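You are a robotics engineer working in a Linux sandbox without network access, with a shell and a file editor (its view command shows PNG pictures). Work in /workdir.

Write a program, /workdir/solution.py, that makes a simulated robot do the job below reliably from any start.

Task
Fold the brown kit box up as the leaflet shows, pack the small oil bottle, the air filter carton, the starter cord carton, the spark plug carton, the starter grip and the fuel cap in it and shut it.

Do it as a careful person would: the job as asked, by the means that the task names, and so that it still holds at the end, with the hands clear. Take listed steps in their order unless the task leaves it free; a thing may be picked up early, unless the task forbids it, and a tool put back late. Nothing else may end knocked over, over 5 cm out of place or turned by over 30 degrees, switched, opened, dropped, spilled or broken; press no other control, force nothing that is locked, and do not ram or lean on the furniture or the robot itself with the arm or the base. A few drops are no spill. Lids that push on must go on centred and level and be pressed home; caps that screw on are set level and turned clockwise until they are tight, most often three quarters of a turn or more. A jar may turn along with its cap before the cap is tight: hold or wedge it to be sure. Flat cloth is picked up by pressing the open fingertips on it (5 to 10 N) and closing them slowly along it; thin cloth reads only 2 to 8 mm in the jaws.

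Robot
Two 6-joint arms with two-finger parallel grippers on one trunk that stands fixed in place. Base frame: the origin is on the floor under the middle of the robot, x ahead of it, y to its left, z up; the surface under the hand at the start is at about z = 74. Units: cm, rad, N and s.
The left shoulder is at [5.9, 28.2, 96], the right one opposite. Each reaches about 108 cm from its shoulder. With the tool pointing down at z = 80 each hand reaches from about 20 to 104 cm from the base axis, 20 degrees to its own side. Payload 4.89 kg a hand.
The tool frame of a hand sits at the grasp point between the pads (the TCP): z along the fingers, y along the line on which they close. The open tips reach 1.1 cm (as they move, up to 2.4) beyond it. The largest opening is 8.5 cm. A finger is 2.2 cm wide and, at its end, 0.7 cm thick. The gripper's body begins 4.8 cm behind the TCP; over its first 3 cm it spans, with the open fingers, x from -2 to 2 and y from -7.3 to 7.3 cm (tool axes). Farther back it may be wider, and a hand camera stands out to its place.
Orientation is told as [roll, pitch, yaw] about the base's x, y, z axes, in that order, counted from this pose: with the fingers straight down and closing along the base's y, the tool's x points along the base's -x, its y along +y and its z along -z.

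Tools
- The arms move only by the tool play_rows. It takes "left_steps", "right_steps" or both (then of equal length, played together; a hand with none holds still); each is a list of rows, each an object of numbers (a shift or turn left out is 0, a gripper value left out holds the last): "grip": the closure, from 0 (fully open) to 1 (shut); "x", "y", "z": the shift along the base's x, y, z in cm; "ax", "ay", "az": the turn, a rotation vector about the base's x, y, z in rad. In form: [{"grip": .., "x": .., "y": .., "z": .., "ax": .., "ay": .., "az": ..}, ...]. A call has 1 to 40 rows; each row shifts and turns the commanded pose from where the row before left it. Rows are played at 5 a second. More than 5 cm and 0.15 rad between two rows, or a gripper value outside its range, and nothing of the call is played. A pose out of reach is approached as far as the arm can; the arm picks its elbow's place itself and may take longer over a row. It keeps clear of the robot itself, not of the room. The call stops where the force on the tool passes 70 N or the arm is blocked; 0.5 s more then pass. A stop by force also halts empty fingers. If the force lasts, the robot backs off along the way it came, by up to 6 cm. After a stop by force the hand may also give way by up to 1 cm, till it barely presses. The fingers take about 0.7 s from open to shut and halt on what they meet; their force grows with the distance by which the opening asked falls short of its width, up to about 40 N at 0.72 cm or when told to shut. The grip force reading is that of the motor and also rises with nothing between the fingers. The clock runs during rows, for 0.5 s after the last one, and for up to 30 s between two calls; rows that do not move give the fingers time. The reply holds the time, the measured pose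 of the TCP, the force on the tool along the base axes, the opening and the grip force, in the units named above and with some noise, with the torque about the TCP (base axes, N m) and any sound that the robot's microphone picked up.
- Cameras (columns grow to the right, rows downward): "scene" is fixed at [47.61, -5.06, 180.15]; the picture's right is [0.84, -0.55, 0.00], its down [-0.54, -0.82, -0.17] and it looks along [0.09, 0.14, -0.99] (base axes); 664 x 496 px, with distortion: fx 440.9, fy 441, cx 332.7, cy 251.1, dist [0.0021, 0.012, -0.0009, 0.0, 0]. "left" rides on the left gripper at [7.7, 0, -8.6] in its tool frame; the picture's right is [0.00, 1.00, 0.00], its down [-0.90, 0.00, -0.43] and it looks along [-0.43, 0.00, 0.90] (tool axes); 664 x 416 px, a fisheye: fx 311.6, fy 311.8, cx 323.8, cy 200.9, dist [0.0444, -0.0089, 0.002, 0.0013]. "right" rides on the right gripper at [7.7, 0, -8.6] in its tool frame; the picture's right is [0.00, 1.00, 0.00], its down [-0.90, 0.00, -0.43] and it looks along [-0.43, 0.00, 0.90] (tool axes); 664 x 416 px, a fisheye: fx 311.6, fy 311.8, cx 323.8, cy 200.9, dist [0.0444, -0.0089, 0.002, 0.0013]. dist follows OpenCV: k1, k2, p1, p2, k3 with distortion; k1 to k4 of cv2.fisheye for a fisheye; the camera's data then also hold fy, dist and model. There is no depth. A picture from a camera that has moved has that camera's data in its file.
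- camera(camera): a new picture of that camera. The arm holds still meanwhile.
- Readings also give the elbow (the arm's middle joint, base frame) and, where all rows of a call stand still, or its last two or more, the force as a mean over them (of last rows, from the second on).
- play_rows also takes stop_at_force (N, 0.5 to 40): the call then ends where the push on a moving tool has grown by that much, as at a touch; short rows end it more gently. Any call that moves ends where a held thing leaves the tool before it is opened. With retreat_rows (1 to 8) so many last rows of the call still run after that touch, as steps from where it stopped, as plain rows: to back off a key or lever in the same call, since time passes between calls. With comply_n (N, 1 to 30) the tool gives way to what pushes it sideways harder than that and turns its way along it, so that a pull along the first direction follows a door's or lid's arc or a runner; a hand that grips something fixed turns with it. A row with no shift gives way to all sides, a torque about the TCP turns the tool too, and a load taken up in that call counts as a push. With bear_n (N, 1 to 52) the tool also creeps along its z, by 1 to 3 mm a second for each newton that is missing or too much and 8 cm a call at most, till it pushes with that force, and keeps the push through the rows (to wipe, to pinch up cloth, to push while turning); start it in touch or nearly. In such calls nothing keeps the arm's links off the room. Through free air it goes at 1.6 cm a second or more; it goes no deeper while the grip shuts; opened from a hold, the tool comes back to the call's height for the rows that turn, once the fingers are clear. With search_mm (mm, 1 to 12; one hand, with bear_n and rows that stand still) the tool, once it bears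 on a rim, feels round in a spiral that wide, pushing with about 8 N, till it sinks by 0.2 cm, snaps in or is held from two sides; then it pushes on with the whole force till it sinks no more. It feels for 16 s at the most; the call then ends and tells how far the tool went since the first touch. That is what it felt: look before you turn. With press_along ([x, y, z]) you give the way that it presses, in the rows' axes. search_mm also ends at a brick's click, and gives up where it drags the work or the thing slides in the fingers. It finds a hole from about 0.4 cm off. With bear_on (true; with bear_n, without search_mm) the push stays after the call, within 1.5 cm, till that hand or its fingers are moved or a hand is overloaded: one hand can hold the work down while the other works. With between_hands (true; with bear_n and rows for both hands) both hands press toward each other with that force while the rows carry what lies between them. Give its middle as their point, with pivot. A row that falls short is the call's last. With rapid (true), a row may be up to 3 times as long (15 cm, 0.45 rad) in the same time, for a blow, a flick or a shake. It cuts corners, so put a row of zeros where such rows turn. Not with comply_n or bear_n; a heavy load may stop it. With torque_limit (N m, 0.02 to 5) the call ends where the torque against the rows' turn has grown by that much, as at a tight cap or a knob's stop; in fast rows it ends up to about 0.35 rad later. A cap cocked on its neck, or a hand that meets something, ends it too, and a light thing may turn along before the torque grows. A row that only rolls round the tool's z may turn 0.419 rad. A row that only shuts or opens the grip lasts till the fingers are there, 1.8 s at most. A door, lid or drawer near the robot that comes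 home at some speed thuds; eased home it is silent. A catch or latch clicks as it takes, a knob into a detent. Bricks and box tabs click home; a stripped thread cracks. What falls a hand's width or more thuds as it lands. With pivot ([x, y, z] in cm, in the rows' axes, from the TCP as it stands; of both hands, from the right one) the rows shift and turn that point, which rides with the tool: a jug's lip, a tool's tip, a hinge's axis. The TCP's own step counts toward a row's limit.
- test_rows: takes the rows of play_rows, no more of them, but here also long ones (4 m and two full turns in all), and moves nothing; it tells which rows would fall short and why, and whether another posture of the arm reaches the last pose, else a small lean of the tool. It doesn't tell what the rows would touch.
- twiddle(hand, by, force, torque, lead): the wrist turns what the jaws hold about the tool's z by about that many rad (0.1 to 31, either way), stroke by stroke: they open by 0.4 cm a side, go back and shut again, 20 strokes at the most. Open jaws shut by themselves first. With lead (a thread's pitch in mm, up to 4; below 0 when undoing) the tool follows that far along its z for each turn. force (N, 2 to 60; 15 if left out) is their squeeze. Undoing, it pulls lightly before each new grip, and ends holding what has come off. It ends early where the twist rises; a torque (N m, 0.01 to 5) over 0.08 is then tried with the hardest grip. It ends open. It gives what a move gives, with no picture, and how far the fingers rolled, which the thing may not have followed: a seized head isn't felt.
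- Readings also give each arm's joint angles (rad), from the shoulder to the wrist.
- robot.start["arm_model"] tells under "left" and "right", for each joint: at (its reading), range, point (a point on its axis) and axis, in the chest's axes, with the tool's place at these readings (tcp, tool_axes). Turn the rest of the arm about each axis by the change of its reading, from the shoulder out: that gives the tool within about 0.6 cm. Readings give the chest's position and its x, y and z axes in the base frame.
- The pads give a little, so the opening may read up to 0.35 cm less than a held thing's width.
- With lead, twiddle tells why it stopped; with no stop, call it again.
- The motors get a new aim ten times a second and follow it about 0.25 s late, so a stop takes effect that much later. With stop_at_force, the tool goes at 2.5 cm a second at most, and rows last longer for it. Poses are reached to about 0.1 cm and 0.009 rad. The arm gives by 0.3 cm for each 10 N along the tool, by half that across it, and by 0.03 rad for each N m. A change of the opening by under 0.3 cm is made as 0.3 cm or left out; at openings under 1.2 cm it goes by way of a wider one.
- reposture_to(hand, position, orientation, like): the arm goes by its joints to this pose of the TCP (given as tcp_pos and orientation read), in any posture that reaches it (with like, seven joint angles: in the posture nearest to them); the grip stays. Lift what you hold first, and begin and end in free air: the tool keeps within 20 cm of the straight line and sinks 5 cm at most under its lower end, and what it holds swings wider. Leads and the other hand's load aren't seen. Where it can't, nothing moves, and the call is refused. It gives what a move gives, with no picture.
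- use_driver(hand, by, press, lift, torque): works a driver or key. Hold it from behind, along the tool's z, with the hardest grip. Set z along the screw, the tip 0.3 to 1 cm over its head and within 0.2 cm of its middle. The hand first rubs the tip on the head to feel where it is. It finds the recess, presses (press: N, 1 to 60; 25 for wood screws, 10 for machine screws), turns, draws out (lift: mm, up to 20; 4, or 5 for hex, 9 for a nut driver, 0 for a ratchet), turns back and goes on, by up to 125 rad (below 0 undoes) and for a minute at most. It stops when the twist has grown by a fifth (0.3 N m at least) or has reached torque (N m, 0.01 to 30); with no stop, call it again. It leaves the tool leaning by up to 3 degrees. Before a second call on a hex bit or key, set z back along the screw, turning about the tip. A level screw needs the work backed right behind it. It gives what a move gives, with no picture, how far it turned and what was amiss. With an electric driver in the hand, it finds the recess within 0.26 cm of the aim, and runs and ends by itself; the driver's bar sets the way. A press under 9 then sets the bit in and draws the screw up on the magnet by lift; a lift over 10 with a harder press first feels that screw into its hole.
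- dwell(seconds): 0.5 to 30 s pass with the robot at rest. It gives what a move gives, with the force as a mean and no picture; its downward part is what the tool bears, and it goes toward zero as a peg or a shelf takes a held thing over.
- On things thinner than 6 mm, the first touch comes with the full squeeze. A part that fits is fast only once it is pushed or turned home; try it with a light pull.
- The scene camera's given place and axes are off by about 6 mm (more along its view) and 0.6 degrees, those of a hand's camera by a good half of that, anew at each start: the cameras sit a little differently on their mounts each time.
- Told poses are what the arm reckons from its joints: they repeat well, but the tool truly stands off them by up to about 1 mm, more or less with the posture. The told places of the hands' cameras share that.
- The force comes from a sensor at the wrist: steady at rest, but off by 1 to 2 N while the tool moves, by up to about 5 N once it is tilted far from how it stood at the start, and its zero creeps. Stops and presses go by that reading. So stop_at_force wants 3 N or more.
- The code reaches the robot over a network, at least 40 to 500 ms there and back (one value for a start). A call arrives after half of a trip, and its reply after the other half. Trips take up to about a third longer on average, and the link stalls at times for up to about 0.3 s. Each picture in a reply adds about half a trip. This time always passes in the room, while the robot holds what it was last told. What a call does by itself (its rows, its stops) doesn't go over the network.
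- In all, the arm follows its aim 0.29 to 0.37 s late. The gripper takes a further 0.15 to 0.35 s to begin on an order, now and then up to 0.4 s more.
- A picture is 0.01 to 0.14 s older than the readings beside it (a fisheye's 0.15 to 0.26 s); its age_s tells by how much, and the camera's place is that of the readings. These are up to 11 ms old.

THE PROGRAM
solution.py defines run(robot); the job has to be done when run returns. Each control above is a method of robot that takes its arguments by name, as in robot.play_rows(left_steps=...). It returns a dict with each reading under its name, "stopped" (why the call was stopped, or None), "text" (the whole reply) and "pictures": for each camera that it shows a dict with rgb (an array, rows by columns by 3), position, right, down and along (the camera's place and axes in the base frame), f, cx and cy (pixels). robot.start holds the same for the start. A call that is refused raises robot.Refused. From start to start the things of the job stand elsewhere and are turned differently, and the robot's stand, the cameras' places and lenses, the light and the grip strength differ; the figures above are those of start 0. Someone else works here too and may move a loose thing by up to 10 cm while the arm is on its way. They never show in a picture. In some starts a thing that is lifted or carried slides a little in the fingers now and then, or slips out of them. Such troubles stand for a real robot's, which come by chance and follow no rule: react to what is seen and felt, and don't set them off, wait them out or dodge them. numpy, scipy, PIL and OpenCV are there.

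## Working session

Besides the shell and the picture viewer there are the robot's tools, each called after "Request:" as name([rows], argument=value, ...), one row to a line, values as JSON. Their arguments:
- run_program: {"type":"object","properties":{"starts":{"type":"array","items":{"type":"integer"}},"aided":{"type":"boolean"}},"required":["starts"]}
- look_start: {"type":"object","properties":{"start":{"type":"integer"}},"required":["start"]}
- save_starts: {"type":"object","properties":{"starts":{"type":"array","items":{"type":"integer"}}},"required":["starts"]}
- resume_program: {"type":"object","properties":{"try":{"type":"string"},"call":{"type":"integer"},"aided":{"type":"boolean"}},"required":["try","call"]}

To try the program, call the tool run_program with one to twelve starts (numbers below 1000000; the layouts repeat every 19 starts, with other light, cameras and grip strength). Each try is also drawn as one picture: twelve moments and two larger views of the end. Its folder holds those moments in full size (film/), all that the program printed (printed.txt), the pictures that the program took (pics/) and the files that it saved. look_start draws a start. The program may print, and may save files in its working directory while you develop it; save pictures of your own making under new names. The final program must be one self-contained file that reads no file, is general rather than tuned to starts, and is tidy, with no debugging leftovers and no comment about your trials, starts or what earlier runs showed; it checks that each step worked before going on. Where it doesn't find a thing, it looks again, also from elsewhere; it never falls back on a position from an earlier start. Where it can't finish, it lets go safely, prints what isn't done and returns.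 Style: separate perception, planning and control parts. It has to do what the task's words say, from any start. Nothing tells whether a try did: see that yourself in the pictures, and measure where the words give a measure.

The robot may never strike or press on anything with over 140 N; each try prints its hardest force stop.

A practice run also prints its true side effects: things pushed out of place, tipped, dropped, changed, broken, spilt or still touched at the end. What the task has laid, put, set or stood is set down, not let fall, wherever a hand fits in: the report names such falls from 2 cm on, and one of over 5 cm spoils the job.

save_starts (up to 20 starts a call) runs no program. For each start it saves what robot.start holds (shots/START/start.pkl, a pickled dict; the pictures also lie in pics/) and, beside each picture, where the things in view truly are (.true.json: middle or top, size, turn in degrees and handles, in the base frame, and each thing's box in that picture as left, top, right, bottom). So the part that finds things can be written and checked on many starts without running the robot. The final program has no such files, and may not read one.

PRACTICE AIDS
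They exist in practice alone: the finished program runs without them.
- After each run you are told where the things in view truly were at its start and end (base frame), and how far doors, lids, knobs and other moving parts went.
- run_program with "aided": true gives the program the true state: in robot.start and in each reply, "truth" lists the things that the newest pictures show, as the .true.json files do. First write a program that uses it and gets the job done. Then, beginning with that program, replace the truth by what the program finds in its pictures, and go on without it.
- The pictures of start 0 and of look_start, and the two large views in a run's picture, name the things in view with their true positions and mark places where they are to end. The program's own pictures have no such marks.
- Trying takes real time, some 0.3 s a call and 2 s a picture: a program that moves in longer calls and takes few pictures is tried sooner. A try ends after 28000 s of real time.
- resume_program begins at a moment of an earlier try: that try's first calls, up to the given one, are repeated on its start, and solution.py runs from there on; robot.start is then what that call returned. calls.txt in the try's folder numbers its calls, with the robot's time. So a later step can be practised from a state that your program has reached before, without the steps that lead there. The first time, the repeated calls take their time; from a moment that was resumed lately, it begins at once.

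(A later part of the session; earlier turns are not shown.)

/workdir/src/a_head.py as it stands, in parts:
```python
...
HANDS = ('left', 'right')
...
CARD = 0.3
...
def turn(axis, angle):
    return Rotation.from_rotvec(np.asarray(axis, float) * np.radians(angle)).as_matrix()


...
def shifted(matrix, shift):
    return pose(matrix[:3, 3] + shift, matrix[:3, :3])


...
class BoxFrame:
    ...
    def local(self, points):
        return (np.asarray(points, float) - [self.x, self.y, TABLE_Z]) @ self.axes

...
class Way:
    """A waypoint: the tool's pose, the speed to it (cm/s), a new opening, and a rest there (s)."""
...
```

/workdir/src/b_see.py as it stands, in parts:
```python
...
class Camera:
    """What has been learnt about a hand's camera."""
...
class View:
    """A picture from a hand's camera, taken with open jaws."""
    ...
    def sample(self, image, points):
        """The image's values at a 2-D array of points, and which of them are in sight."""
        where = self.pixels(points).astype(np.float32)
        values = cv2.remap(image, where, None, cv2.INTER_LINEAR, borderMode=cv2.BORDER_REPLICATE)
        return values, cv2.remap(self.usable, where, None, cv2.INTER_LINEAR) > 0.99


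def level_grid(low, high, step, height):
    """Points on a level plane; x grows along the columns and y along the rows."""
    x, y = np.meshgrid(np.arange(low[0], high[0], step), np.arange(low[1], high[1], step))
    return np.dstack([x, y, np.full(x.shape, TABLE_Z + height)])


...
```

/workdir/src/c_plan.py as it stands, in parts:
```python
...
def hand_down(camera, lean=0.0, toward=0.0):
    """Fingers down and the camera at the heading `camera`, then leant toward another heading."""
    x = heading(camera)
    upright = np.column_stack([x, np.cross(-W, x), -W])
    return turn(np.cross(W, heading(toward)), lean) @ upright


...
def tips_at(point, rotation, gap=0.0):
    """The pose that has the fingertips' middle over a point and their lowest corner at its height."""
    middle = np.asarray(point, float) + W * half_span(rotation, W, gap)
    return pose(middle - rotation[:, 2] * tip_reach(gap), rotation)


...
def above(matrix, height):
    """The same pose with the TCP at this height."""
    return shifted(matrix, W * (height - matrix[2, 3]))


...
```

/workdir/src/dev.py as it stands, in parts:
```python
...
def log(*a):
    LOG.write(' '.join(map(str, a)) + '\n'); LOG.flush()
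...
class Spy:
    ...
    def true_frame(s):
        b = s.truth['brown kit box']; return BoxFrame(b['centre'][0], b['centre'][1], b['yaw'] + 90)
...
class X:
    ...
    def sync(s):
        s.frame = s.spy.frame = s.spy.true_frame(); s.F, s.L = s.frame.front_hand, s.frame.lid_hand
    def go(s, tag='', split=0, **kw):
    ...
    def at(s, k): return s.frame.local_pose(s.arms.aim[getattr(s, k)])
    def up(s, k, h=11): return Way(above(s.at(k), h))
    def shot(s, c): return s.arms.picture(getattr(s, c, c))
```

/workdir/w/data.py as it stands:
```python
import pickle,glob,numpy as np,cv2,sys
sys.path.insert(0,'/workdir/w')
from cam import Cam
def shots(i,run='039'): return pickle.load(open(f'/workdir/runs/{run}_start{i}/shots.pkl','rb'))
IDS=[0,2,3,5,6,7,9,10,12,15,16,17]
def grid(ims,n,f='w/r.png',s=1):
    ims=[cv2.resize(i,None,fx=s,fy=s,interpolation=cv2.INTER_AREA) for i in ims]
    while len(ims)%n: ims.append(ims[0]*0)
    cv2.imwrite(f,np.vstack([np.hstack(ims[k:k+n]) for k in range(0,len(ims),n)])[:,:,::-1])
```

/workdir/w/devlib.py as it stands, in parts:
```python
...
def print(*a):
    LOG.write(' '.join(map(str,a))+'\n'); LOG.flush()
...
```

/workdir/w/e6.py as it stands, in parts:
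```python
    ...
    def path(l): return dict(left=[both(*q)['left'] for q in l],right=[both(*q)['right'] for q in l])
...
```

```bash
cd /workdir && cat w/lib1.py && cat w/h1.py && cat w/mk.sh && cat w/lg.sh
```

```text
def lift(x,k,p,cam,N=15,end=56):
    h=getattr(x,k); pa=[float(a) for a in x.frame.axes@-p.out]
    x.go('to',**{k:[Way(above(p.approach(cam)[0].pose,7),gap=RUB_GAP)]+p.approach(cam)[1:]})
    for attempt in range(3):
        x.go('bear',**{k:[Way(x.at(k),rest=1.2)]},bear_n=N,press_along=pa)
        d=(x.frame.local_pose(x.arms.measured(h))-p.pad(cam,p.length,0))[:3,3]@p.out
        x.spy.tag=f'd={d:.2f} '
        w=p.rub_up(x.at(k),end)
        x.go('rub',**{k:w})
        f=x.arms.force(h)
        back=w[2].pose
        x.go('release',**{k:[Way(shifted(w[4].pose,p.out*.3+W*.3),10),Way(shifted(back,p.out*1.8+W*.6),10)]})
        df=np.linalg.norm(f-x.arms.force(h)); x.spy.tag=f'df={df:.1f} '
        if df>2: return
        x.go('again',**{k:p.approach(cam)[1:]})
    raise RuntimeError
def over(x,k,p,R,end,hold,back):
    w=p.push_over(R,end)
    x.go('start',**{k:[x.up(k,8),Way(above(w[0].pose,8),gap=0.)]+w[:5]})
    x.go('over',**{k:w[5:]+[Way(w[-1].pose,rest=hold)]})
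    w=p.ease_off(R,end,back)
    x.go('ease',**{k:w+[Way(above(w[-1].pose,11))]})
def sides(x):
    Rw=hand_down(90,18,90)
    x.go('hold',F=plan_hold([0,-1],hand_down(0,40,-90),1.15),L=[Way(above(side_panel(1,2).approach(90)[0].pose,11),gap=RUB_GAP)])
    for su in (1,-1):
        if su<0: x.go('cross',L=[Way(tips_at([0,6,8],Rw)),Way(above(side_panel(su,2.5).approach(90)[0].pose,10))])
        lift(x,'L',side_panel(su,1.5),90)
        over(x,'L',side_panel(su,2.3),Rw,165,4,75)
def ears(x,sv,k):
    for su in (-1,1):
        w=plan_ear(su,sv)
        x.go('sweep',**{k:w[:9]}); x.go('pinch',**{k:w[9:11]}); x.go('off',**{k:w[11:]})

def bend_inner(x):
    p=Panel(np.array([0,-13.26,0.]),-V,5.65); R=hand_down(0)
    lift(x,'F',p,0)
    over(x,'F',p,R,105,0,40)
def fork(x,d=2.2):
    x.go('tofork',F=[Way(forking(0,48,8,3),gap=3.)])
    x.go('in',F=[Way(forking(0,48,d+.15,3),10),Way(forking(0,48,d,1.5),gap=1.5,rest=.2)])
    x.go('shut',F=[Way(forking(0,48,d,.3),gap=0,rest=.8)])
    x.go('raise',F=[Way(forking(a,b,d,.3),6) for a,b in ((10,45),(20,40),(35,35),(50,27),(65,20),(80,12),(88,8))])
    x.go('rest',F=[Way(x.at('F'),rest=2)])
    x.go('down',F=[Way(forking(a,b,d,.3),8) for a,b in ((70,20),(52,28))])
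    x.go('out',F=[Way(forking(52,28,d,4.5),gap=4.5,rest=.4),Way(forking(52,28,7.5,4.5),12)])


def roll(x):
    st=shifted(rolling(45,32,15,4.5,4.1),-V*2.2)
    x.go('toroll',F=[Way(above(st,14.5)),Way(st)])
    x.go('roll',F=[Way(rolling(*a),6) for a in ((50,35,15,4.5,4.1),(62,42,15,4.5,4.1),(77,48,18,4.5,4.1),(89,54,20,4.5,4.1),(90,67,20,4.5,4.1),(90,80,20,4.5,4.1),(90,93,20,4.5,4.1),(90,108,15,4.5,4.2),(90,124,8,4.5,4.4))])
    x.spy.always=('fw','wt','iw')
    x.go('b145',F=[Way(rolling(90,143,0,3.8,5.2),4,gap=3.8),Way(rolling(90,156,0,2.9,5.2),3,gap=2.9,rest=.4)])
    p=rolling(90,156,0,1.6,5.2); p[1,3]=-7.5
    x.go('sq',F=[Way(p,2,gap=0.,rest=.8)])
    for i in range(2): x.go('hold',F=[Way(p,rest=.4)])
    p=shifted(p,[0,-.2,.3])
    x.go('lift',F=[Way(p,1)])
    for i in range(2): x.go('hold',F=[Way(p,rest=.4)])
    o=np.array([0,-8.3,1.2]); R=turn(U,5)
    x.go('lean',F=[Way(pose(o+R@(p[:3,3]-o),R@p[:3,:3]),1,rest=.4)])
    x.go('back',F=[Way(p,1,rest=.4)])
    x.go('open',F=[Way(x.at('F'),gap=3.,rest=.6)])
    x.go('wait',F=[Way(x.at('F'),rest=1)])
    x.go('up',F=[x.up('F',16)])

def front(x):
    p=Panel(np.array([0,-13.26,0.]),-V,5.65); pa=[float(a) for a in x.frame.axes@V]
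    x.go('to',F=[Way(above(p.approach(0)[0].pose,7),gap=RUB_GAP)]+p.approach(0)[1:])
    x.go('bear',F=[Way(x.at('F'),rest=1.2)],bear_n=15,press_along=pa)
    w=p.rub_up(x.at('F'),88)
    x.go('curl',F=w)
    if abs(x.arms.force(x.F)[1])<2: raise RuntimeError
    x.go('release',F=[Way(a.pose,10) for a in w[-2:4:-2]]+[Way(shifted(w[4].pose,-V*2+W*1),10),Way(above(shifted(w[4].pose,-V*2),10))])

def seat(x):
    t=tips_at([0,-7.8,5.5],hand_down(0))
    x.go('toseat',F=[Way(above(t,11),gap=0.),Way(shifted(t,W*.3),8),Way(shifted(t,-W*.3),3)])
    x.go('seat',F=[Way(x.at('F'),rest=1.6)],bear_n=20)
    x.go('seat',F=[Way(x.at('F'),rest=1.6)],bear_n=35)
    x.go('seat',F=[Way(x.at('F'),rest=1.6)],bear_n=45)
    x.go('off',F=[x.up('F',12)])
def wing_panel(su,v): return Panel(np.array([su*LID_HALF,v,0.]),su*U,WING)
def wings(x,ends=(178,172)):
    Rw=hand_down(90,18,90)
    x.go('Loff',L=[x.up('L',12),Way(above(wing_panel(1,27).approach(90)[0].pose,12),gap=RUB_GAP)])
    x.go('hold',F=plan_hold([0,19.9],hand_down(0,40,-90),1.6))
    for su,e in zip((1,-1),ends):
        if su<0: x.go('cross',L=[Way(tips_at([0,28.5,8],Rw)),Way(above(wing_panel(su,24.5).approach(90)[0].pose,10))])
        lift(x,'L',wing_panel(su,23.5),90)
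        over(x,'L',wing_panel(su,24),Rw,e,4,80)
def flap(x,end=112):
    p=Panel(np.array([0,FLAP_V,0.]),V,FLAP)
    x.go('away',L=[Way(tips_at([-4,31,10],hand_down(45))),Way(tips_at([0,33,10],hand_down(0)),gap=RUB_GAP)])
    x.go('hold',F=[x.up('F',6)]+plan_hold([0,17],hand_down(0,40,-90),1.7)[1:])
    lift(x,'L',p,0,18)
    over(x,'L',p,hand_down(0,8,90),end,1,50)
def raise_lid(x):
    x.spy.always=('bw','lid','lf')
    x.go('hold',F=[x.up('F',11)]+plan_hold([0,4],hand_down(0,35,-90),1.5))
    x.go('tolid',L=[Way(pinching(0,0,57,8,2.4),gap=2.4),Way(pinching(0,0,57,2.0,2.4),8)])
    x.go('pinch',L=[Way(pinching(0,0,57,2.0,.3),gap=0.,rest=.8)])
    x.go('raise',L=[Way(pinching(a,np.interp(a,[25,60],[0,7]),np.interp(a,[0,90],[57,16]),2.0,.3),8) for a in (8,16,24,32,40,48,56,64,72,80,87)],split=3)
    x.go('rest',L=[Way(x.at('L'),rest=1)])
    x.go('back',L=[Way(pinching(a,8,f,2.0,.3),12) for a,f in ((75,30),(62,40),(50,48))])
    x.go('open',L=[Way(pinching(50,8,48,2.0,4),gap=4.,rest=.4),Way(pinching(50,8,48,7,4),12)])
def lower_lid(x):
    x.spy.always=('bw','lid','lf')
    t=tips_at([0,-7.6,5.4],hand_down(0,55,-90))
    s=closing(34,0,12,50,8.3)
    x.go('up',F=[x.up('F',11)],L=[Way(shifted(x.at('L'),V*12),gap=8.3)])
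    x.go('hold',F=[Way(above(t,11)),Way(shifted(t,W*.5)),Way(shifted(t,-W*.6),4)],L=[Way(shifted(s,V*5+W*4)),Way(s)])
    x.go('push',L=[Way(closing(a,b,r,l,8.3),10) for a,b,r,l in ((50,3,12,50),(62,4,12,48),(76,5,12,45),(90,5,12,45),(90,15,11.5,45),(90,25,10,45),(90,36,8.5,45))],split=4)
    x.go('lower',L=[Way(straddling(a),5) for a in (50,56,62)],split=2)
    x.go('away',F=[Way(shifted(x.at('F'),W*1.5-V*1),8),Way(shifted(tucking(62,50,2.5),[0,-4,0]))])
def tuck(x):
    x.spy.always=('bw','lid','lf')
    x.go('totuck',F=[Way(shifted(tucking(66,50,1.3),-V*2),gap=0.)],L=[Way(straddling(68),3)])
    x.go('tuck',F=[Way(tucking(66,f,1.3),5) for f in (50,62,74,86,98,110)],split=2)
    p=tucking(66,110,1.3); p=shifted(p,[0,-.15,-.15])
    for a in (74,79,83):
        x.go(f'down{a}',F=[Way(p,2.5)],L=[Way(straddling(a),1.5)])
    x.go('back',F=[Way(shifted(x.at('F'),[0,-2,.5]),4),Way(tips_at([0,-10,9],hand_down(0,55,-90)))])
    x.go('shut',L=[Way(straddling(a),3) for a in (87,92)])
    t=tips_at([0,-6.6,5.4],hand_down(0,55,-90))
    x.go('press',F=[Way(shifted(t,W*3)),Way(shifted(t,-W*.6),4,rest=1)])
    x.go('off',F=[x.up('F',16)],L=[Way(shifted(x.at('L'),[0,1.5,1.5]),6),Way(shifted(x.at('L'),[0,6,10]))])
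    for i in range(3): x.spy.dwell(seconds=4)
import pickle
SHOTS=[]
def snap(x,h,tag):
    p=x.arms.picture(h); SHOTS.append(dict(tag=tag,hand=h,pic={k:v for k,v in p.items()},tool=x.arms.measured(h),truth=dict(x.spy.truth),fresh=list(x.spy.fresh)))
    pickle.dump(SHOTS,open('shots.pkl','wb'))
def run(robot):
    x=X(robot); A=x.arms
    for n,(px,py,pz,cam,lean,tw) in enumerate(((60,24,112,180,8,0),(70,32,110,90,0,0),(70,22,110,270,0,0))):
        paths={}
        for h,s in (('left',1),('right',-1)):
            R=hand_down(cam*s,lean,tw*s); w=[Way(pose([px,py*s,pz],R),gap=8.5,rest=.4)]
            if n==2: w=[Way(pose([px,py*s,pz],hand_down(180)))]+w
            paths[h]=w
        A.follow(paths)
        for h in HANDS: snap(x,h,f'survey{n}')
    snap(x,'left','x') if 0 else None
    A.follow({h:[Way(pose([62,22*s,104],hand_down(180)),gap=0.)] for h,s in (('left',1),('right',-1))})
    x.sync(); f0=x.frame
    tF=tips_at([0,-4,CARD],hand_down(0,20,-90)); tL=tips_at([0,20,CARD],hand_down(0,20,90))
    x.go('down',F=[Way(above(tF,10)),Way(shifted(tF,W*.5)),Way(shifted(tF,-W*.45),4)],L=[Way(above(tL,10)),Way(shifted(tL,W*.5)),Way(shifted(tL,-W*.45),4)])
    aF,aL=x.at('F'),x.at('L'); goal=(f0.x-6,4*f0.side,f0.heading+wrap(-90*f0.side-f0.heading))
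    fr=[BoxFrame(*(np.array([f0.x,f0.y,f0.heading])*(1-k)+np.array(goal)*k)) for k in np.linspace(0,1,7)[1:]]
    x.spy.tag=f'goal {np.round(goal,1)}'
    A.follow({x.F:[Way(f.tool_pose(aF),6) for f in fr],x.L:[Way(f.tool_pose(aL),6) for f in fr]}) if 0 else None
    n=int(max(np.linalg.norm(fr[-1].tool_pose(a)[:3,3]-f0.tool_pose(a)[:3,3]) for a in (aF,aL))/1.2)+2
    fr=[BoxFrame(*(np.array([f0.x,f0.y,f0.heading])*(1-k)+np.array(goal)*k)) for k in np.linspace(0,1,n+1)[1:]]
    A.follow({x.F:[Way(f.tool_pose(aF)) for f in fr],x.L:[Way(f.tool_pose(aL)) for f in fr]})
    x.frame=x.spy.frame=fr[-1]
    x.go('up',F=[x.up('F',12)],L=[x.up('L',12)])
    for n,(vF,vL) in enumerate((((4,-12,24,0,10,180),(4,22,24,0,10,180)),((0,-14,22,-90,0,0),(0,27,22,90,0,0)),((0,-12,20,90,0,0),(0,24,20,-90,0,0)))):
        w={k:[Way(pose(v[:3],hand_down(*v[3:])),gap=8.5,rest=.4)] for k,v in (('F',vF),('L',vL))}
        if n==2:
            for k,v in (('F',vF),('L',vL)): w[k].insert(0,Way(pose(v[:3],hand_down(0))))
        x.go(f'cal{n}',**w)
        for h in HANDS: snap(x,h,f'cal{n}')
    A.follow({h:[Way(pose([62,22*s,100],hand_down(180)))] for h,s in (('left',1),('right',-1))})
    groups=dict(left=['air filter carton','starter cord carton','spark plug carton'],right=['small oil bottle','starter grip','fuel cap'])
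    for k in range(3):
        P={}
        for h in HANDS:
            t=x.spy.truth[groups[h][k]]; P[h]=pose([*t['centre'][:2],TABLE_Z+12],hand_down(180+wrap(t['yaw'],180)))
        P={h:shifted(p,[min(0,93-p[0,3]),0,0]) for h,p in P.items()}
        A.follow({h:[Way(above(P[h],100)),Way(P[h],rest=.4)] for h in HANDS})
        for h in HANDS: snap(x,h,groups[h][k])
        A.follow({h:[Way(above(P[h],100))] for h in HANDS})
cd /workdir; cat src/a_head.py $(ls src/b_*.py 2>/dev/null) src/c_plan.py src/d_control.py $(ls src/e_*.py 2>/dev/null) src/dev.py w/lib1.py w/$1 > solution.py
R=$(ls -d /workdir/runs/* | tail -${1:-1} | head -1); date +%T; echo $R; cat $R/log.txt | cut -c1-${2:-220}
```

```bash
cd /workdir && cat w/p1.py && cat w/fake.py && cat w/kin.py && nproc && time python w/p2.py
```

```text
import sys,time; sys.path.insert(0,'w')
from data import *
exec(open('src/a_head.py').read()+open('src/b_see.py').read())
np.set_printoptions(precision=2,suppress=True,linewidth=200)
CEN={'lid':(0,20.9),'inner wall':None}
def tf(s):
    b=s['truth']['brown kit box']; return BoxFrame(b['centre'][0],b['centre'][1],b['yaw']+90)
def err(f,t): return np.array([f.x-t.x,f.y-t.y,wrap(f.heading-t.heading)])
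if __name__=='__main__':
  R=[]
  for i in IDS:
    S=shots(i); M={h:Camera() for h in HANDS}; Vs=[View(s['pic'],M[s['hand']]) for s in S[:12]]
    t0=time.time(); e=find_table_edge(Vs[:6]); f=search_box(Vs[:6],BLANK,(40,-30),(95,30),range(0,360,3)); t1=time.time()
    a=Sighting(Vs[:6],(BLANK,),f); fit_box([a],True); t2=time.time(); M1={h:M[h].copy() for h in M}
    b=Sighting(Vs[6:],(BLANK,),search_box(Vs[6:8],BLANK,(f.x-15,f.y-20),(f.x+10,f.y+20),np.arange(-45,46,3)+f.heading)); fit_box([b]); f2=b.frame
    fit_box([a,b],True)
    print(i,f'edge {e:.1f} t {t1-t0:.1f} {t2-t1:.1f}',err(f,tf(S[0])),err(a.frame,tf(S[0])),err(f2,tf(S[6])),err(b.frame,tf(S[6])),'sup %.2f %.2f'%(support(a.views,a.frame,BLANK),support(b.views,b.frame,BLANK)),'dM',np.array([abs(M[h]-M1[h])[:3].max() for h in M]),M['left']*[1,1,1,57,57,57])
    R+=[edge_offsets(v,b.frame,BLANK,.35)[0] for v in b.views]
  r=np.nanmedian(R,0); n=len(r)//2; print(np.round((r[:n]+r[n:])/2,2)); print(np.nanstd(np.array(R)-r))
"""dry run: python w/fake.py START  -> reach and clearance of solution.py's calls"""
import sys,pickle,json,os,numpy as np
sys.path.insert(0,'/workdir/w')
from kin import Arm,clear,Rot
from rect import truth
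class Fake:
    class Refused(Exception): pass
    def __init__(s,i,verbose=True):
        s.start=pickle.load(open(f'/workdir/shots/{i}/start.pkl','rb')); s.start['truth']=list(truth(i).values()); s.v=verbose
        s.arm={h:Arm(h) for h in('left','right')}; s.T={}; s.g={}; s.t=0; s.n=0; s.worst=[]
        for h in s.arm:
            T=np.eye(4);T[:3,3]=s.start[h+'_tcp_pos'];T[:3,:3]=Rot.from_euler('xyz',s.start[h+'_orientation']).as_matrix()@np.diag([-1,1,-1]);s.T[h]=T;s.g[h]=8.5;s.arm[h].ik(T)
    def reply(s):
        r=dict(t=s.t,stopped=None,text='',truth=s.start['truth'])
        for h in s.arm:
            r[h+'_tcp_pos']=s.T[h][:3,3].tolist(); r[h+'_orientation']=Rot.from_matrix(s.T[h][:3,:3]@np.diag([-1,1,-1])).as_euler('xyz').tolist(); r[h+'_contact_force']=[0,0,0]; r[h+'_finger_gap']=s.g[h]
        return r
    def play_rows(s,left_steps=None,right_steps=None,**kw):
        s.n+=1; S={h:r for h,r in(('left',left_steps),('right',right_steps)) if r}; N=len(next(iter(S.values()))); c=(99,);e=0;j7=0;low=99
        for k in range(N):
            for h,rows in S.items():
                r=rows[k]; d=np.array([r.get(a,0) for a in('x','y','z','ax','ay','az')]); assert np.linalg.norm(d[:3])<=5.001 and np.linalg.norm(d[3:])<=.1501,d
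                s.T[h][:3,3]+=d[:3]; s.T[h][:3,:3]=Rot.from_rotvec(d[3:]).as_matrix()@s.T[h][:3,:3]
                if 'grip' in r: s.g[h]=8.5*(1-r['grip'])
                e=max(e,s.arm[h].ik(s.T[h])); j7=max(j7,abs(s.arm[h].q[5]))
            B=[s.arm[h].balls(s.g[h]) for h in s.arm]; q=clear(*B); c=min(c,(round(q[0],1),k,tuple(map(int,q[1])))); low=min(low,min((b[:-8,2]-b[:-8,3]).min() for b in B)-74)
        s.t+=N*.2+.8; s.worst.append((c[0],e))
        if s.v and (c[0]<6 or e>.1 or j7>2.8 or low<1.5): print(f'call {s.n}: clear {c} reach {e:.1f} j7 {j7:.2f} low {low:.1f}')
        return s.reply()
    def dwell(s,seconds): s.n+=1; s.t+=seconds; return s.reply()
    def camera(s,camera): s.n+=1; return dict(pictures=s.start['pictures'],truth=s.start['truth'])
if __name__=='__main__':
    os.chdir('/workdir'); f=Fake(int(sys.argv[1])); src=open('solution.py').read().replace('raise RuntimeError','pass').replace('df>2','df>-2').replace("'log.txt'","'/tmp/log.txt'"); import types; m=types.ModuleType('sol'); sys.modules['sol']=m; exec(src,m.__dict__); m.run(f); print('calls',f.n,'time',f.t)
import numpy as np,pickle
from scipy.spatial.transform import Rotation as Rot
AM=pickle.load(open('/workdir/shots/0/start.pkl','rb'))['arm_model']
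J=[0,1,3,4,5,6]
class Arm:
    def __init__(s,h):
        m=AM[h]; s.h=h; s.at=np.array(m['at'])[J]; s.P=np.array(m['point'])[J]+[0,0,96]; s.A=np.array(m['axis'])[J]; s.A/=np.linalg.norm(s.A,axis=1)[:,None]
        s.rng=np.array(m['range'])[J]; s.T0=np.eye(4); s.T0[:3,:3]=Rot.from_matrix(np.array(m['tool_axes']).T).as_matrix(); s.T0[:3,3]=np.array(m['tcp'])+[0,0,96]; s.q=s.at.copy()
    def fk(s,q):
        R=np.eye(3);t=np.zeros(3);P=[];A=[]
        Rs=Rot.from_rotvec(s.A*(q-s.at)[:,None]).as_matrix()
        for i in range(6):
            P.append(R@s.P[i]+t);A.append(R@s.A[i]); t=t+R@(s.P[i]-Rs[i]@s.P[i]); R=R@Rs[i]
        T=np.eye(4);T[:3,:3]=R;T[:3,3]=t
        return T@s.T0,np.array(P),np.array(A)
    def ik(s,T):
        q=s.q.copy()
        for it in range(40):
            F,P,A=s.fk(q); e=np.r_[T[:3,3]-F[:3,3],30*Rot.from_matrix(T[:3,:3]@F[:3,:3].T).as_rotvec()]
            if np.linalg.norm(e)<.02: break
            Jm=np.r_[np.cross(A,F[:3,3]-P).T,30*A.T]
            d=Jm.T@np.linalg.solve(Jm@Jm.T+.5*np.eye(6),e); q=np.clip(q+d/max(1,np.abs(d).max()/.3),s.rng[:,0],s.rng[:,1])
        s.q=q; return np.linalg.norm(e)
    def balls(s,gap=8.5):
        F,P,A=s.fk(s.q); x,y,z=F[:3,:3].T; t=F[:3,3]; B=[]
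        def seg(a,b,r,n):
            for k in np.linspace(0,1,n): B.append(np.r_[a+(b-a)*k,r])
        seg(P[2],P[3],4.3,10); seg(P[3],P[4],4.5,4); w=P[4]+A[4]*((P[5]-P[4])@A[4]); d=(w-P[4])/10
        seg(P[4]-d*2.5,w,4.5,4); seg(w-z*2.5,t-z*9,4.3,8)
        hw=5.2+gap*.25
        seg(t-z*6.3-y*(hw-2),t-z*6.3+y*(hw-2),2.0,4); seg(t+x*8.3-z*10,t+x*8.3-z*10,2.6,1)
        for sg in(1,-1): seg(t+sg*y*(gap/2+.5)+z*1,t+sg*y*(gap/2+1.8)-z*4,1.2,4)
        return np.array(B)
def clear(a,b):
    d=np.linalg.norm(a[:,None,:3]-b[None,:,:3],axis=2)-a[:,None,3]-b[None,:,3]; i=np.unravel_index(d.argmin(),d.shape); return d.min(),i
if __name__=='__main__':
    L,R=Arm('left'),Arm('right')
    def T(p,e):
        M=np.eye(4);M[:3,:3]=Rot.from_euler('xyz',e).as_matrix()@np.diag([-1,1,-1]);M[:3,3]=p;return M
    a=np.radians(-176);B=np.array([[np.cos(a),-np.sin(a),0],[np.sin(a),np.cos(a),0],[0,0,1]]);o=np.array([68.8,8.1,74])
    for n,(pl,tl,pr,tr) in dict(blocked=([-9.28,-.1,4.76],-12,[9.36,.1,4.82],12),okprev=([-9.27,0,4.96],-12,[9.34,0,5.0],12),t8fail=([-8,0,4],0,[8,0,4],0),t8ok=([8,0,4],0,[-8,0,4],0),t8ok15=([-8,0,4],-15,[8,0,4],15),hold=([-5,-4,2.3],-40,[7.07,2.75,2.74],15)).items():
        print(n,L.ik(T(o+B@pl,[np.radians(tl),0,.07])),R.ik(T(o+B@pr,[np.radians(tr),0,.07])),clear(L.balls(0),R.balls(0)))
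2
 0 37.8,40.2,92/0.76     0.1,0.1,1/0.93        -0.2,0.1,1/0.93       -0.1,-0.0,0/0.92      -0.0,0.2,0/0.83       0.0,0.1,0/0.94         3.2 0.4
   68 |75                76 74 92 76 |0        89 89 93 |0           88 92 91 90 |0        65 82 78 83 |61       87 93 78 93 |0        
   0.2,0.2,-1/0.68       0.2,-0.0,0/0.96       -0.0,0.1,0/0.93       0.1,0.2,0/0.92        -0.1,0.1,1/0.78       0.0,0.0,0/0.96        
 2 -0.0,-0.0,0/0.73      0.2,0.2,0/0.95        0.0,0.2,0/0.95        0.1,0.2,0/0.91        -0.1,-0.1,-1/0.86     -0.1,-0.0,0/0.92       3.1 0.4
   73 73 69 |74          76 95 78 |0           94 92 66 94 |0        91 |0                 86 86 85 |60          86 88 92 87 |0        
   0.2,0.3,0/0.71        0.2,0.1,0/0.97        0.2,-0.0,0/0.93       0.1,-0.0,0/0.91       0.1,-0.0,0/0.83       0.0,-0.1,0/0.94       
 3 -0.1,-0.3,0/0.72      -0.0,-0.1,1/0.93      0.0,-0.3,-1/0.90      -0.3,-0.1,0/0.93      -0.1,-0.2,0/0.86      -0.1,-0.2,0/0.92       2.9 0.4
   70 72 |68             93 77 86 73 |0        78 83 90 77 |0        93 92 66 91 |0        83 68 84 86 |0        91 92 |0              
   0.0,-0.2,0/0.82       -0.0,-0.2,0/0.97      0.0,-0.1,-1/0.93      -0.1,-0.2,0/0.91      -0.1,-0.2,0/0.82      -0.0,-0.0,0/0.96      
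 5 35.6,49.5,-128/0.82   0.1,0.0,0/0.95        -0.1,0.1,0/0.95       -0.3,-0.0,0/0.95      0.1,0.1,0/0.82        0.1,0.1,0/0.94         2.9 0.3
   68 63 |82             95 89 72 93 |0        78 92 93 94 |0        95 95 |0              82 80 80 |69          87 91 93 88 |0        
   0.1,0.2,0/0.81        0.1,-0.1,-1/0.95      -0.1,0.1,0/0.94       -0.1,0.0,0/0.91       0.1,0.1,0/0.77        0.1,0.1,0/0.96        
 6 37.9,91.0,99/0.76     -0.0,0.3,-3/0.88      0.1,0.1,0/0.93        0.0,0.1,0/0.93        0.0,-0.0,0/0.87       -0.0,-0.1,0/0.93       2.4 0.4
   69 |75                76 88 71 74 |0        93 89 |0              93 91 88 92 |0        86 85 83 87 |0        81 92 93 92 |0        
   0.2,0.0,0/0.81        -0.0,0.1,0/0.95       -0.0,0.0,0/0.94       -0.1,-0.0,0/0.93      -0.0,0.0,0/0.84       -0.1,0.1,0/0.96       
 7 35.2,37.1,44/0.70     -0.2,-0.1,0/0.92      -0.1,-0.0,0/0.93      -0.1,0.2,0/0.94       0.2,-0.2,0/0.83       0.1,-0.0,0/0.94        2.6 0.3
    |69                  62 91 64 |0           83 83 93 90 |0        93 92 |0              69 79 83 82 |0        90 93 90 92 |0        
   none                  0.1,-0.1,0/0.96       -0.1,-0.1,0/0.94      0.1,-0.0,0/0.94       none                  0.2,-0.2,0/0.97       
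 9 -0.0,0.1,0/0.73       0.0,-0.1,0/0.94       -0.1,-0.2,9/0.76      0.0,0.0,1/0.93        0.1,0.1,1/0.85        0.1,0.0,0/0.92         2.9 0.3
   72 66 |71             90 77 94 85 |0        75 |0                 73 85 90 92 |0        85 81 85 |63          84 92 89 92 |0        
   0.2,0.0,-1/0.64       0.1,-0.1,0/0.95       0.2,0.1,1/0.94        0.1,0.0,0/0.93        -0.0,0.2,0/0.85       0.1,0.1,0/0.96        
10 31.9,36.9,-176/0.74   -0.0,0.1,-1/0.89      -0.1,-0.0,-4/0.81     0.0,0.2,1/0.94        0.1,0.1,0/0.88        0.1,0.2,0/0.95         2.5 0.3
    |73                  88 77 77 70 |0        80 81 |0              91 93 89 |0           86 87 69 79 |0        82 89 94 88 |0        
   0.0,0.1,0/0.81        -0.0,-0.1,0/0.97      -0.0,-0.1,0/0.93      -0.0,-0.1,0/0.92      -0.0,-0.0,0/0.84      0.1,-0.1,0/0.95       
12 14.9,65.1,-73/0.73    0.1,0.2,-4/0.91       0.1,0.1,2/0.90        0.0,0.1,-3/0.91       0.1,0.1,-2/0.85       -0.0,-0.1,0/0.89       2.8 0.3
    |73                  80 91 |0              80 89 84 |0           81 90 |0              83 67 84 |63          87 87 89 87 |0        
   0.1,0.0,-3/0.70       0.0,0.0,0/0.96        0.1,0.1,0/0.94        -0.0,0.1,0/0.92       -0.1,0.1,0/0.80       -0.1,0.0,0/0.95       
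15 36.0,38.7,-66/0.80    -0.3,-0.1,0/0.93      -0.1,-0.2,0/0.92      -0.2,0.0,0/0.95       0.2,0.1,0/0.81        0.1,-0.1,0/0.92        2.9 0.4
   71 72 |80             83 90 93 |0           81 86 92 92 |0        94 94 94 |0           80 77 |65             89 91 88 |0           
   0.0,-0.1,0/0.81       0.1,-0.1,0/0.95       0.1,-0.2,0/0.94       -0.0,0.1,0/0.92       0.0,-0.0,0/0.77       0.1,-0.1,0/0.96       
16 28.9,55.8,53/0.73     -0.1,0.1,0/0.94       0.0,0.1,-1/0.90       0.0,0.1,1/0.94        0.1,-0.1,0/0.84       0.1,0.1,0/0.88         2.8 0.4
    |72                  92 69 93 |0           80 90 79 |0           94 90 93 |0           80 84 82 |60          85 88 88 |0           
   -0.0,0.2,0/0.81       -0.1,-0.0,0/0.97      0.1,0.1,0/0.94        0.1,0.0,0/0.93        0.2,0.1,-2/0.78       0.1,-0.0,0/0.94       
17 24.9,58.7,158/0.68    -0.2,-0.3,1/0.77      0.0,0.0,1/0.91        -0.0,-0.2,0/0.91      0.2,-0.1,0/0.84       0.1,-0.0,0/0.92        2.8 0.3
   62 |68                76 70 75 74 |0        90 89 91 |0           89 87 90 |0           83 79 84 81 |0        80 91 87 |0           
   -0.0,0.0,1/0.80       0.1,-0.1,0/0.95       0.1,-0.1,0/0.95       -0.0,-0.0,0/0.95      -0.0,-0.1,0/0.84      0.1,0.0,0/0.95        
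real	1m19.586s
user	1m22.695s
sys	0m1.717s
```

View /workdir/start0/pics/000_scene.png

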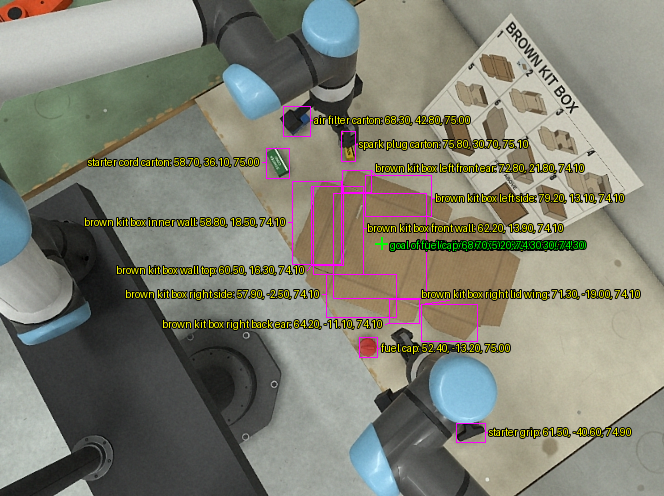

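```bash
cd /workdir && cat > w/p4.py <<'E'
import sys,time; sys.path.insert(0,'w')
from p1 import *
exec(open('src/b_see2.py').read())
ims=[]
for i in IDS:
    S=shots(i); M={h:Camera() for h in HANDS}; Vs=[View(s['pic'],M[s['hand']]) for s in S]
    k2=[k for k,s in enumerate(S) if s['tag']=='small oil bottle'][0]
    for k in (1,3,5,k2):
        t=S[k]['truth']['small oil bottle']; c=np.array(t['centre'][:2])
        g=level_grid((-6,-4),(6,4),.08,2.1); g=g@turn(W,t['yaw']).T+[*c,0]
        rgb,seen=Vs[k].sample(Vs[k].rgb,g); ims.append((rgb*(.5+.5*seen[...,None])).astype(np.uint8))
grid(ims,8,s=1.1)
E
python w/p4.py
```

```text
(no output)
```

View /workdir/w/r.png

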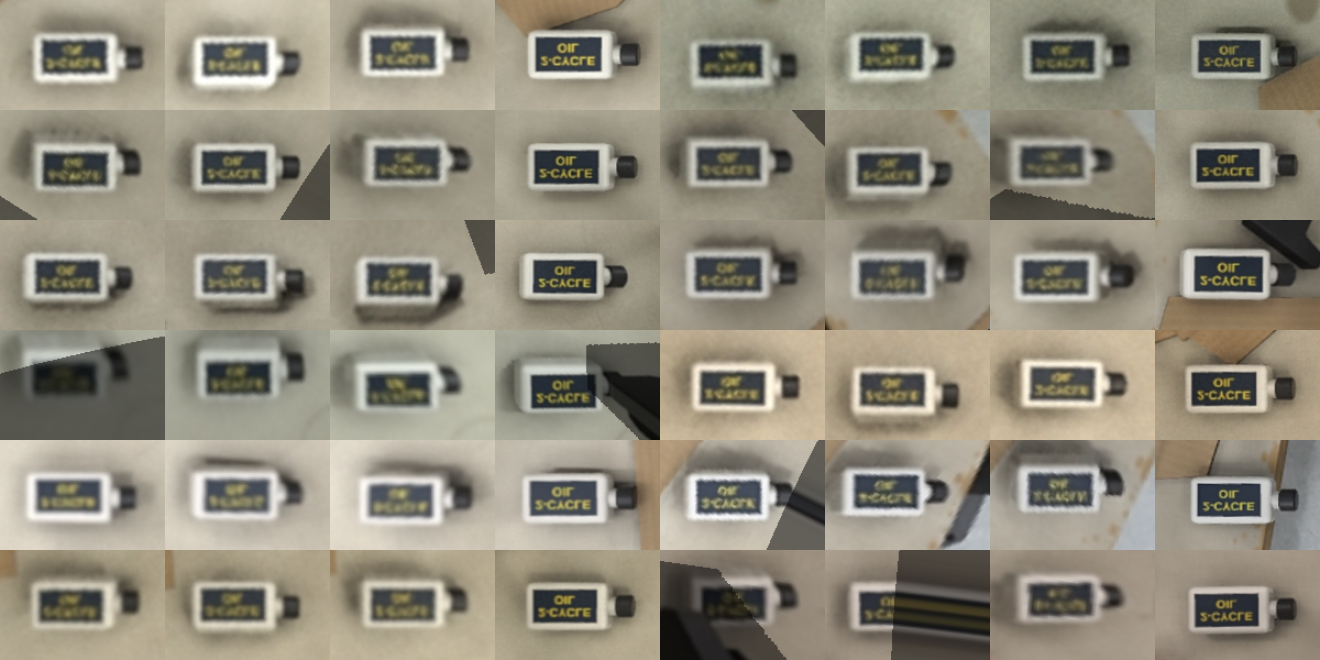

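```bash
cd /workdir && python -c "
import cv2
for n in ('007','009','011','013','016'):
    print(n,cv2.imread(f'w/leaf{n}.png').shape)"
```

```text
007 (1050, 1500, 3)
009 (1050, 1500, 3)
011 (1050, 1500, 3)
013 (1050, 1500, 3)
016 (1050, 1500, 3)
```

View /workdir/w/leaf009.png

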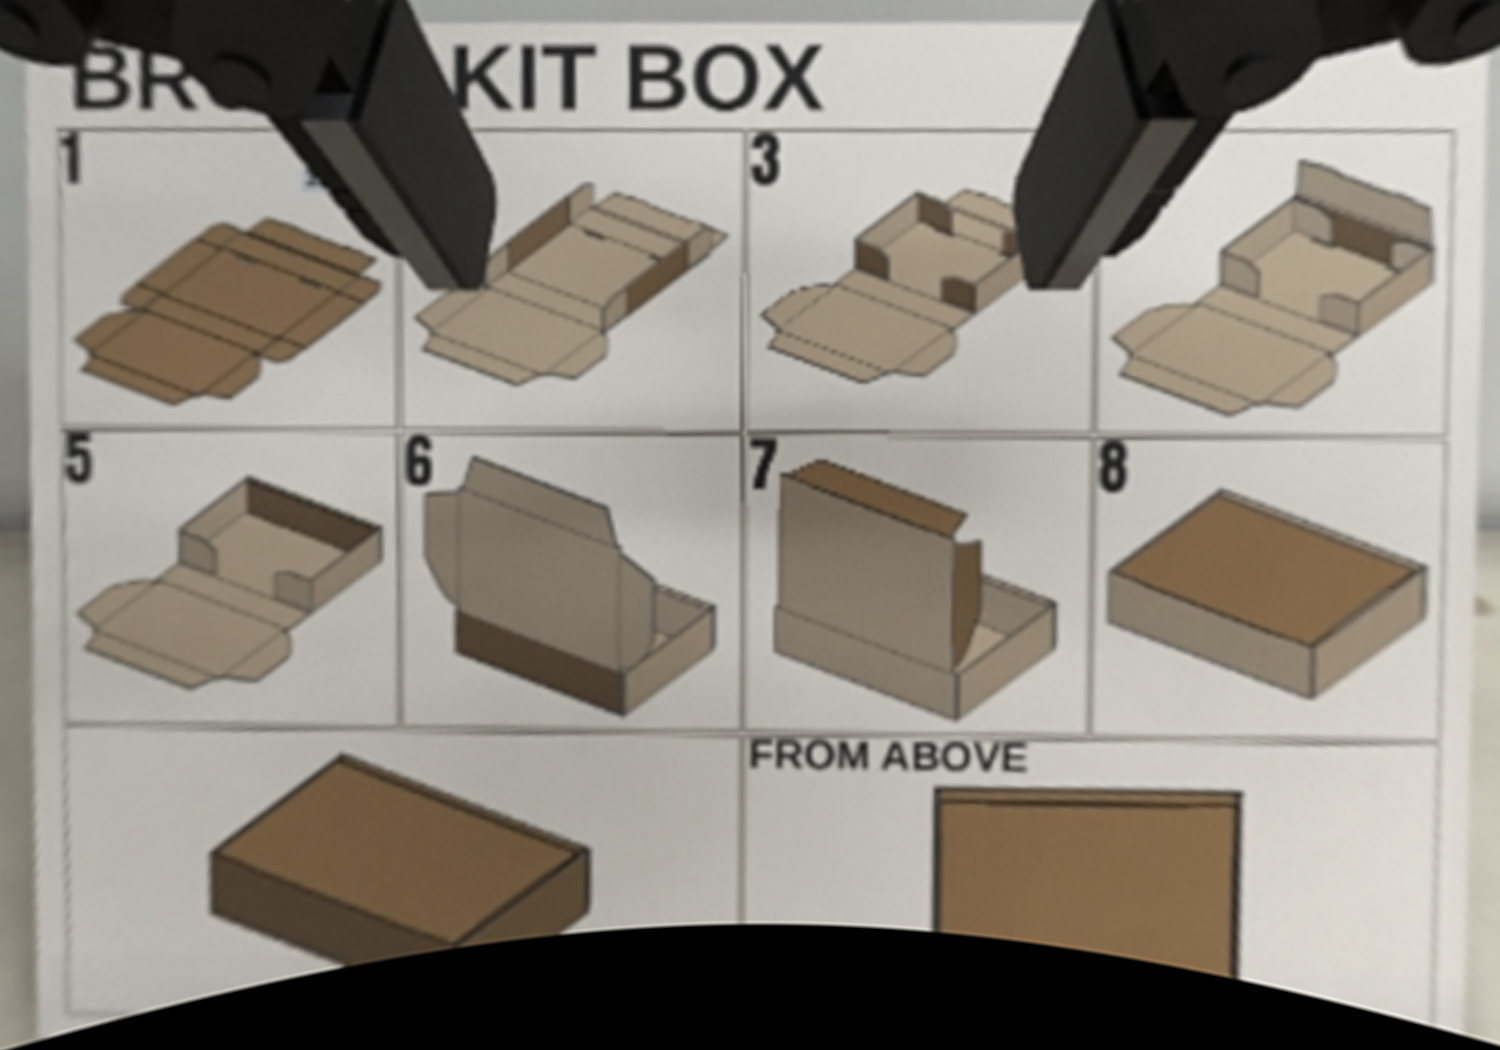

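```bash
cd /workdir && cat > w/h2.py <<'E'
def run(robot):
    x=X(robot); A=x.arms
    sg=1
    for name,R,gap,press in (('vert closed',hand_down(0),0.,.35),('vert open',hand_down(0),8.5,.35),('leany closed',hand_down(0,15,0),0.,.35),('leany open',hand_down(0,15,0),6.,.35),('vert open light',hand_down(0),8.5,.12),('vert open hard',hand_down(0),5.,.9)):
        x.sync(); f0=x.frame
        tF=tips_at([0,-8,CARD],R,gap); tL=tips_at([0,22,CARD],R,gap)
        x.go(name,F=[Way(above(tF,6),gap=gap,rest=.6),Way(shifted(tF,W*.5)),Way(shifted(tF,-W*press),4)],L=[Way(above(tL,6),gap=gap,rest=.6),Way(shifted(tL,W*.5)),Way(shifted(tL,-W*press),4)])
        x.go('drag',F=[Way(shifted(x.at('F'),U*2*sg),4)],L=[Way(shifted(x.at('L'),U*2*sg),4)])
        x.go('up',F=[x.up('F',5)],L=[x.up('L',5)]); x.shot('scene')
        f1=x.spy.true_frame(); log(name,'moved',f0.local([f1.x,f1.y,74])*sg,f1.heading-f0.heading); sg=-sg
E
sh w/mk.sh h2.py && python w/fake.py 4 && python - <<'E'
import sys; sys.path.insert(0,'/workdir/w')
from data import *
for i in IDS:
    S=shots(i); o=[]
    for n in ('brown kit box','small oil bottle','air filter carton','starter cord carton','spark plug carton','starter grip','fuel cap'):
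        P=np.array([s['truth'][n]['centre'][:2] for s in S if n in s['truth']]); d=np.linalg.norm(np.diff(P,axis=0),axis=1); off=len(S)-len(P)
        o+= [f'{n.split()[-2]}@{k+1+off}:{v:.1f}' for k,v in enumerate(d) if v>.3]
    print(i,o)
E
```

```text
calls 24 time 28.999999999999996
0 ['kit@6:3.6', 'oil@6:3.0']
2 ['kit@6:6.2', 'oil@6:2.0']
3 ['kit@6:4.7']
5 ['kit@6:3.0']
6 ['kit@6:5.4']
7 ['kit@6:9.5', 'oil@6:4.9', 'fuel@6:1.8']
9 ['kit@6:4.2', 'fuel@6:2.6']
10 ['kit@6:8.6', 'oil@6:3.0']
12 ['kit@6:11.3', 'oil@6:3.0', 'starter@6:4.1']
15 ['kit@6:6.3', 'oil@6:4.7']
16 ['kit@6:3.2']
17 ['kit@6:8.5']
```

Request:
run_program(starts=[4], aided=true)

```text
start 4: the program ran to its end; ended at 34 s after 25 calls; force stops 0; side effects: none; picture: runs/040_start4/film.png
truly, at the start (base frame, cm): brown kit box middle [64.4, 8.4, 74.1], turned -179.0 degrees; small oil bottle middle [76.1, -42.4, 75.0], turned 160.0 degrees; brown kit box inside top [64.4, 8.2, 74.3], turned -179.0 degrees; air filter carton middle [81.6, 31.7, 75.0], turned 82.0 degrees; starter cord carton middle [56.7, 35.0, 75.0], turned 38.0 degrees; spark plug carton middle [48.7, 31.8, 75.1], turned 99.0 degrees; starter grip middle [81.1, -28.2, 74.9], turned -42.0 degrees; fuel cap middle [56.1, -30.8, 75.0], turned -113.0 degrees; brown kit box lid flap middle [64.7, -22.3, 74.1], turned to 0.0 degrees (shut 90.0, open 0.0); brown kit box right lid wing middle [52.4, -13.0, 74.1], turned to 0.0 degrees (shut 90.0, open 0.0); brown kit box lid middle [64.6, -12.5, 74.1], turned to 0.0 degrees (shut 90.0, open 0.0); brown kit box right front ear middle [51.1, 19.0, 74.1], turned to -0.0 degrees (shut 90.0, open 0.0); brown kit box inner wall middle [64.2, 24.9, 74.1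], turned to -0.0 degrees (shut 90.0, open 0.0); brown kit box wall top middle [64.2, 22.0, 74.1], turned to -0.0 degrees (shut 90.0, open 0.0); brown kit box front wall middle [64.3, 19.1, 74.1], turned to -0.0 degrees (shut 90.0, open 0.0); brown kit box back wall middle [64.5, -2.3, 74.1], turned to -0.0 degrees (shut 90.0, open 0.0)
truly, at the end (base frame, cm): brown kit box middle [65.7, 8.3, 74.2], turned -179.0 degrees; small oil bottle middle [76.1, -42.4, 75.0], turned 160.0 degrees; brown kit box inside top [65.7, 8.2, 74.3], turned -179.0 degrees; air filter carton middle [81.6, 31.7, 75.0], turned 82.0 degrees; starter cord carton middle [56.7, 35.0, 75.0], turned 38.0 degrees; spark plug carton middle [48.7, 31.8, 75.1], turned 99.0 degrees; starter grip middle [81.1, -28.2, 74.9], turned -42.0 degrees; fuel cap middle [56.1, -30.8, 75.0], turned -113.0 degrees; brown kit box lid middle [66.1, -12.6, 74.1], turned to 0.0 degrees (shut 90.0, open 0.0); brown kit box front wall middle [65.6, 19.1, 74.2], turned to -0.0 degrees (shut 90.0, open 0.0); brown kit box wall top middle [65.5, 22.0, 74.2], turned to 0.4 degrees (shut 90.0, open 0.0); brown kit box inner wall middle [65.5, 24.8, 74.2], turned to 0.0 degrees (shut 90.0, open 0.0); brown kit box lid flap middle [66.2, -22.3, 74.2], turned to 0.3 degrees (shut 90.0, open 0.0); brown kit box back wall middle [65.9, -2.4, 74.2], turned to -0.0 degrees (shut 90.0, open 0.0); brown kit box left lid wing middle [78.3, -12.7, 74.2], turned to 0.4 degrees (shut 90.0, open 0.0); brown kit box right lid wing middle [53.9, -13.1, 74.2], turned to 0.3 degrees (shut 90.0, open 0.0)
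truly, parts that move: brown kit box lid flap turns from 90 (shut) to 0 (open) degrees: 0 at the start, 0 to 0.3 on the way, 0.3 at the end; brown kit box right lid wing turns from 90 (shut) to 0 (open) degrees: 0 at the start, 0 to 0.3 on the way, 0.3 at the end; brown kit box lid turns from 90 (shut) to 0 (open) degrees: 0 at the start, 0 to 0.1 on the way, 0 at the end; brown kit box right front ear turns from 90 (shut) to 0 (open) degrees: -0 at the start, -0 to 0.1 on the way, 0.1 at the end; brown kit box inner wall turns from 90 (shut) to 0 (open) degrees: -0 at the start, -0 to -0 on the way, 0 at the end; brown kit box wall top turns from 90 (shut) to 0 (open) degrees: -0 at the start, -0 to 0.4 on the way, 0.4 at the end; brown kit box front wall turns from 90 (shut) to 0 (open) degrees: -0 at the start, -0 to -0 on the way, -0 at the end; brown kit box back wall turns from 90 (shut) to 0 (open) degrees: -0 at the start, -0.1 to -0 on the way, -0 at the end
```

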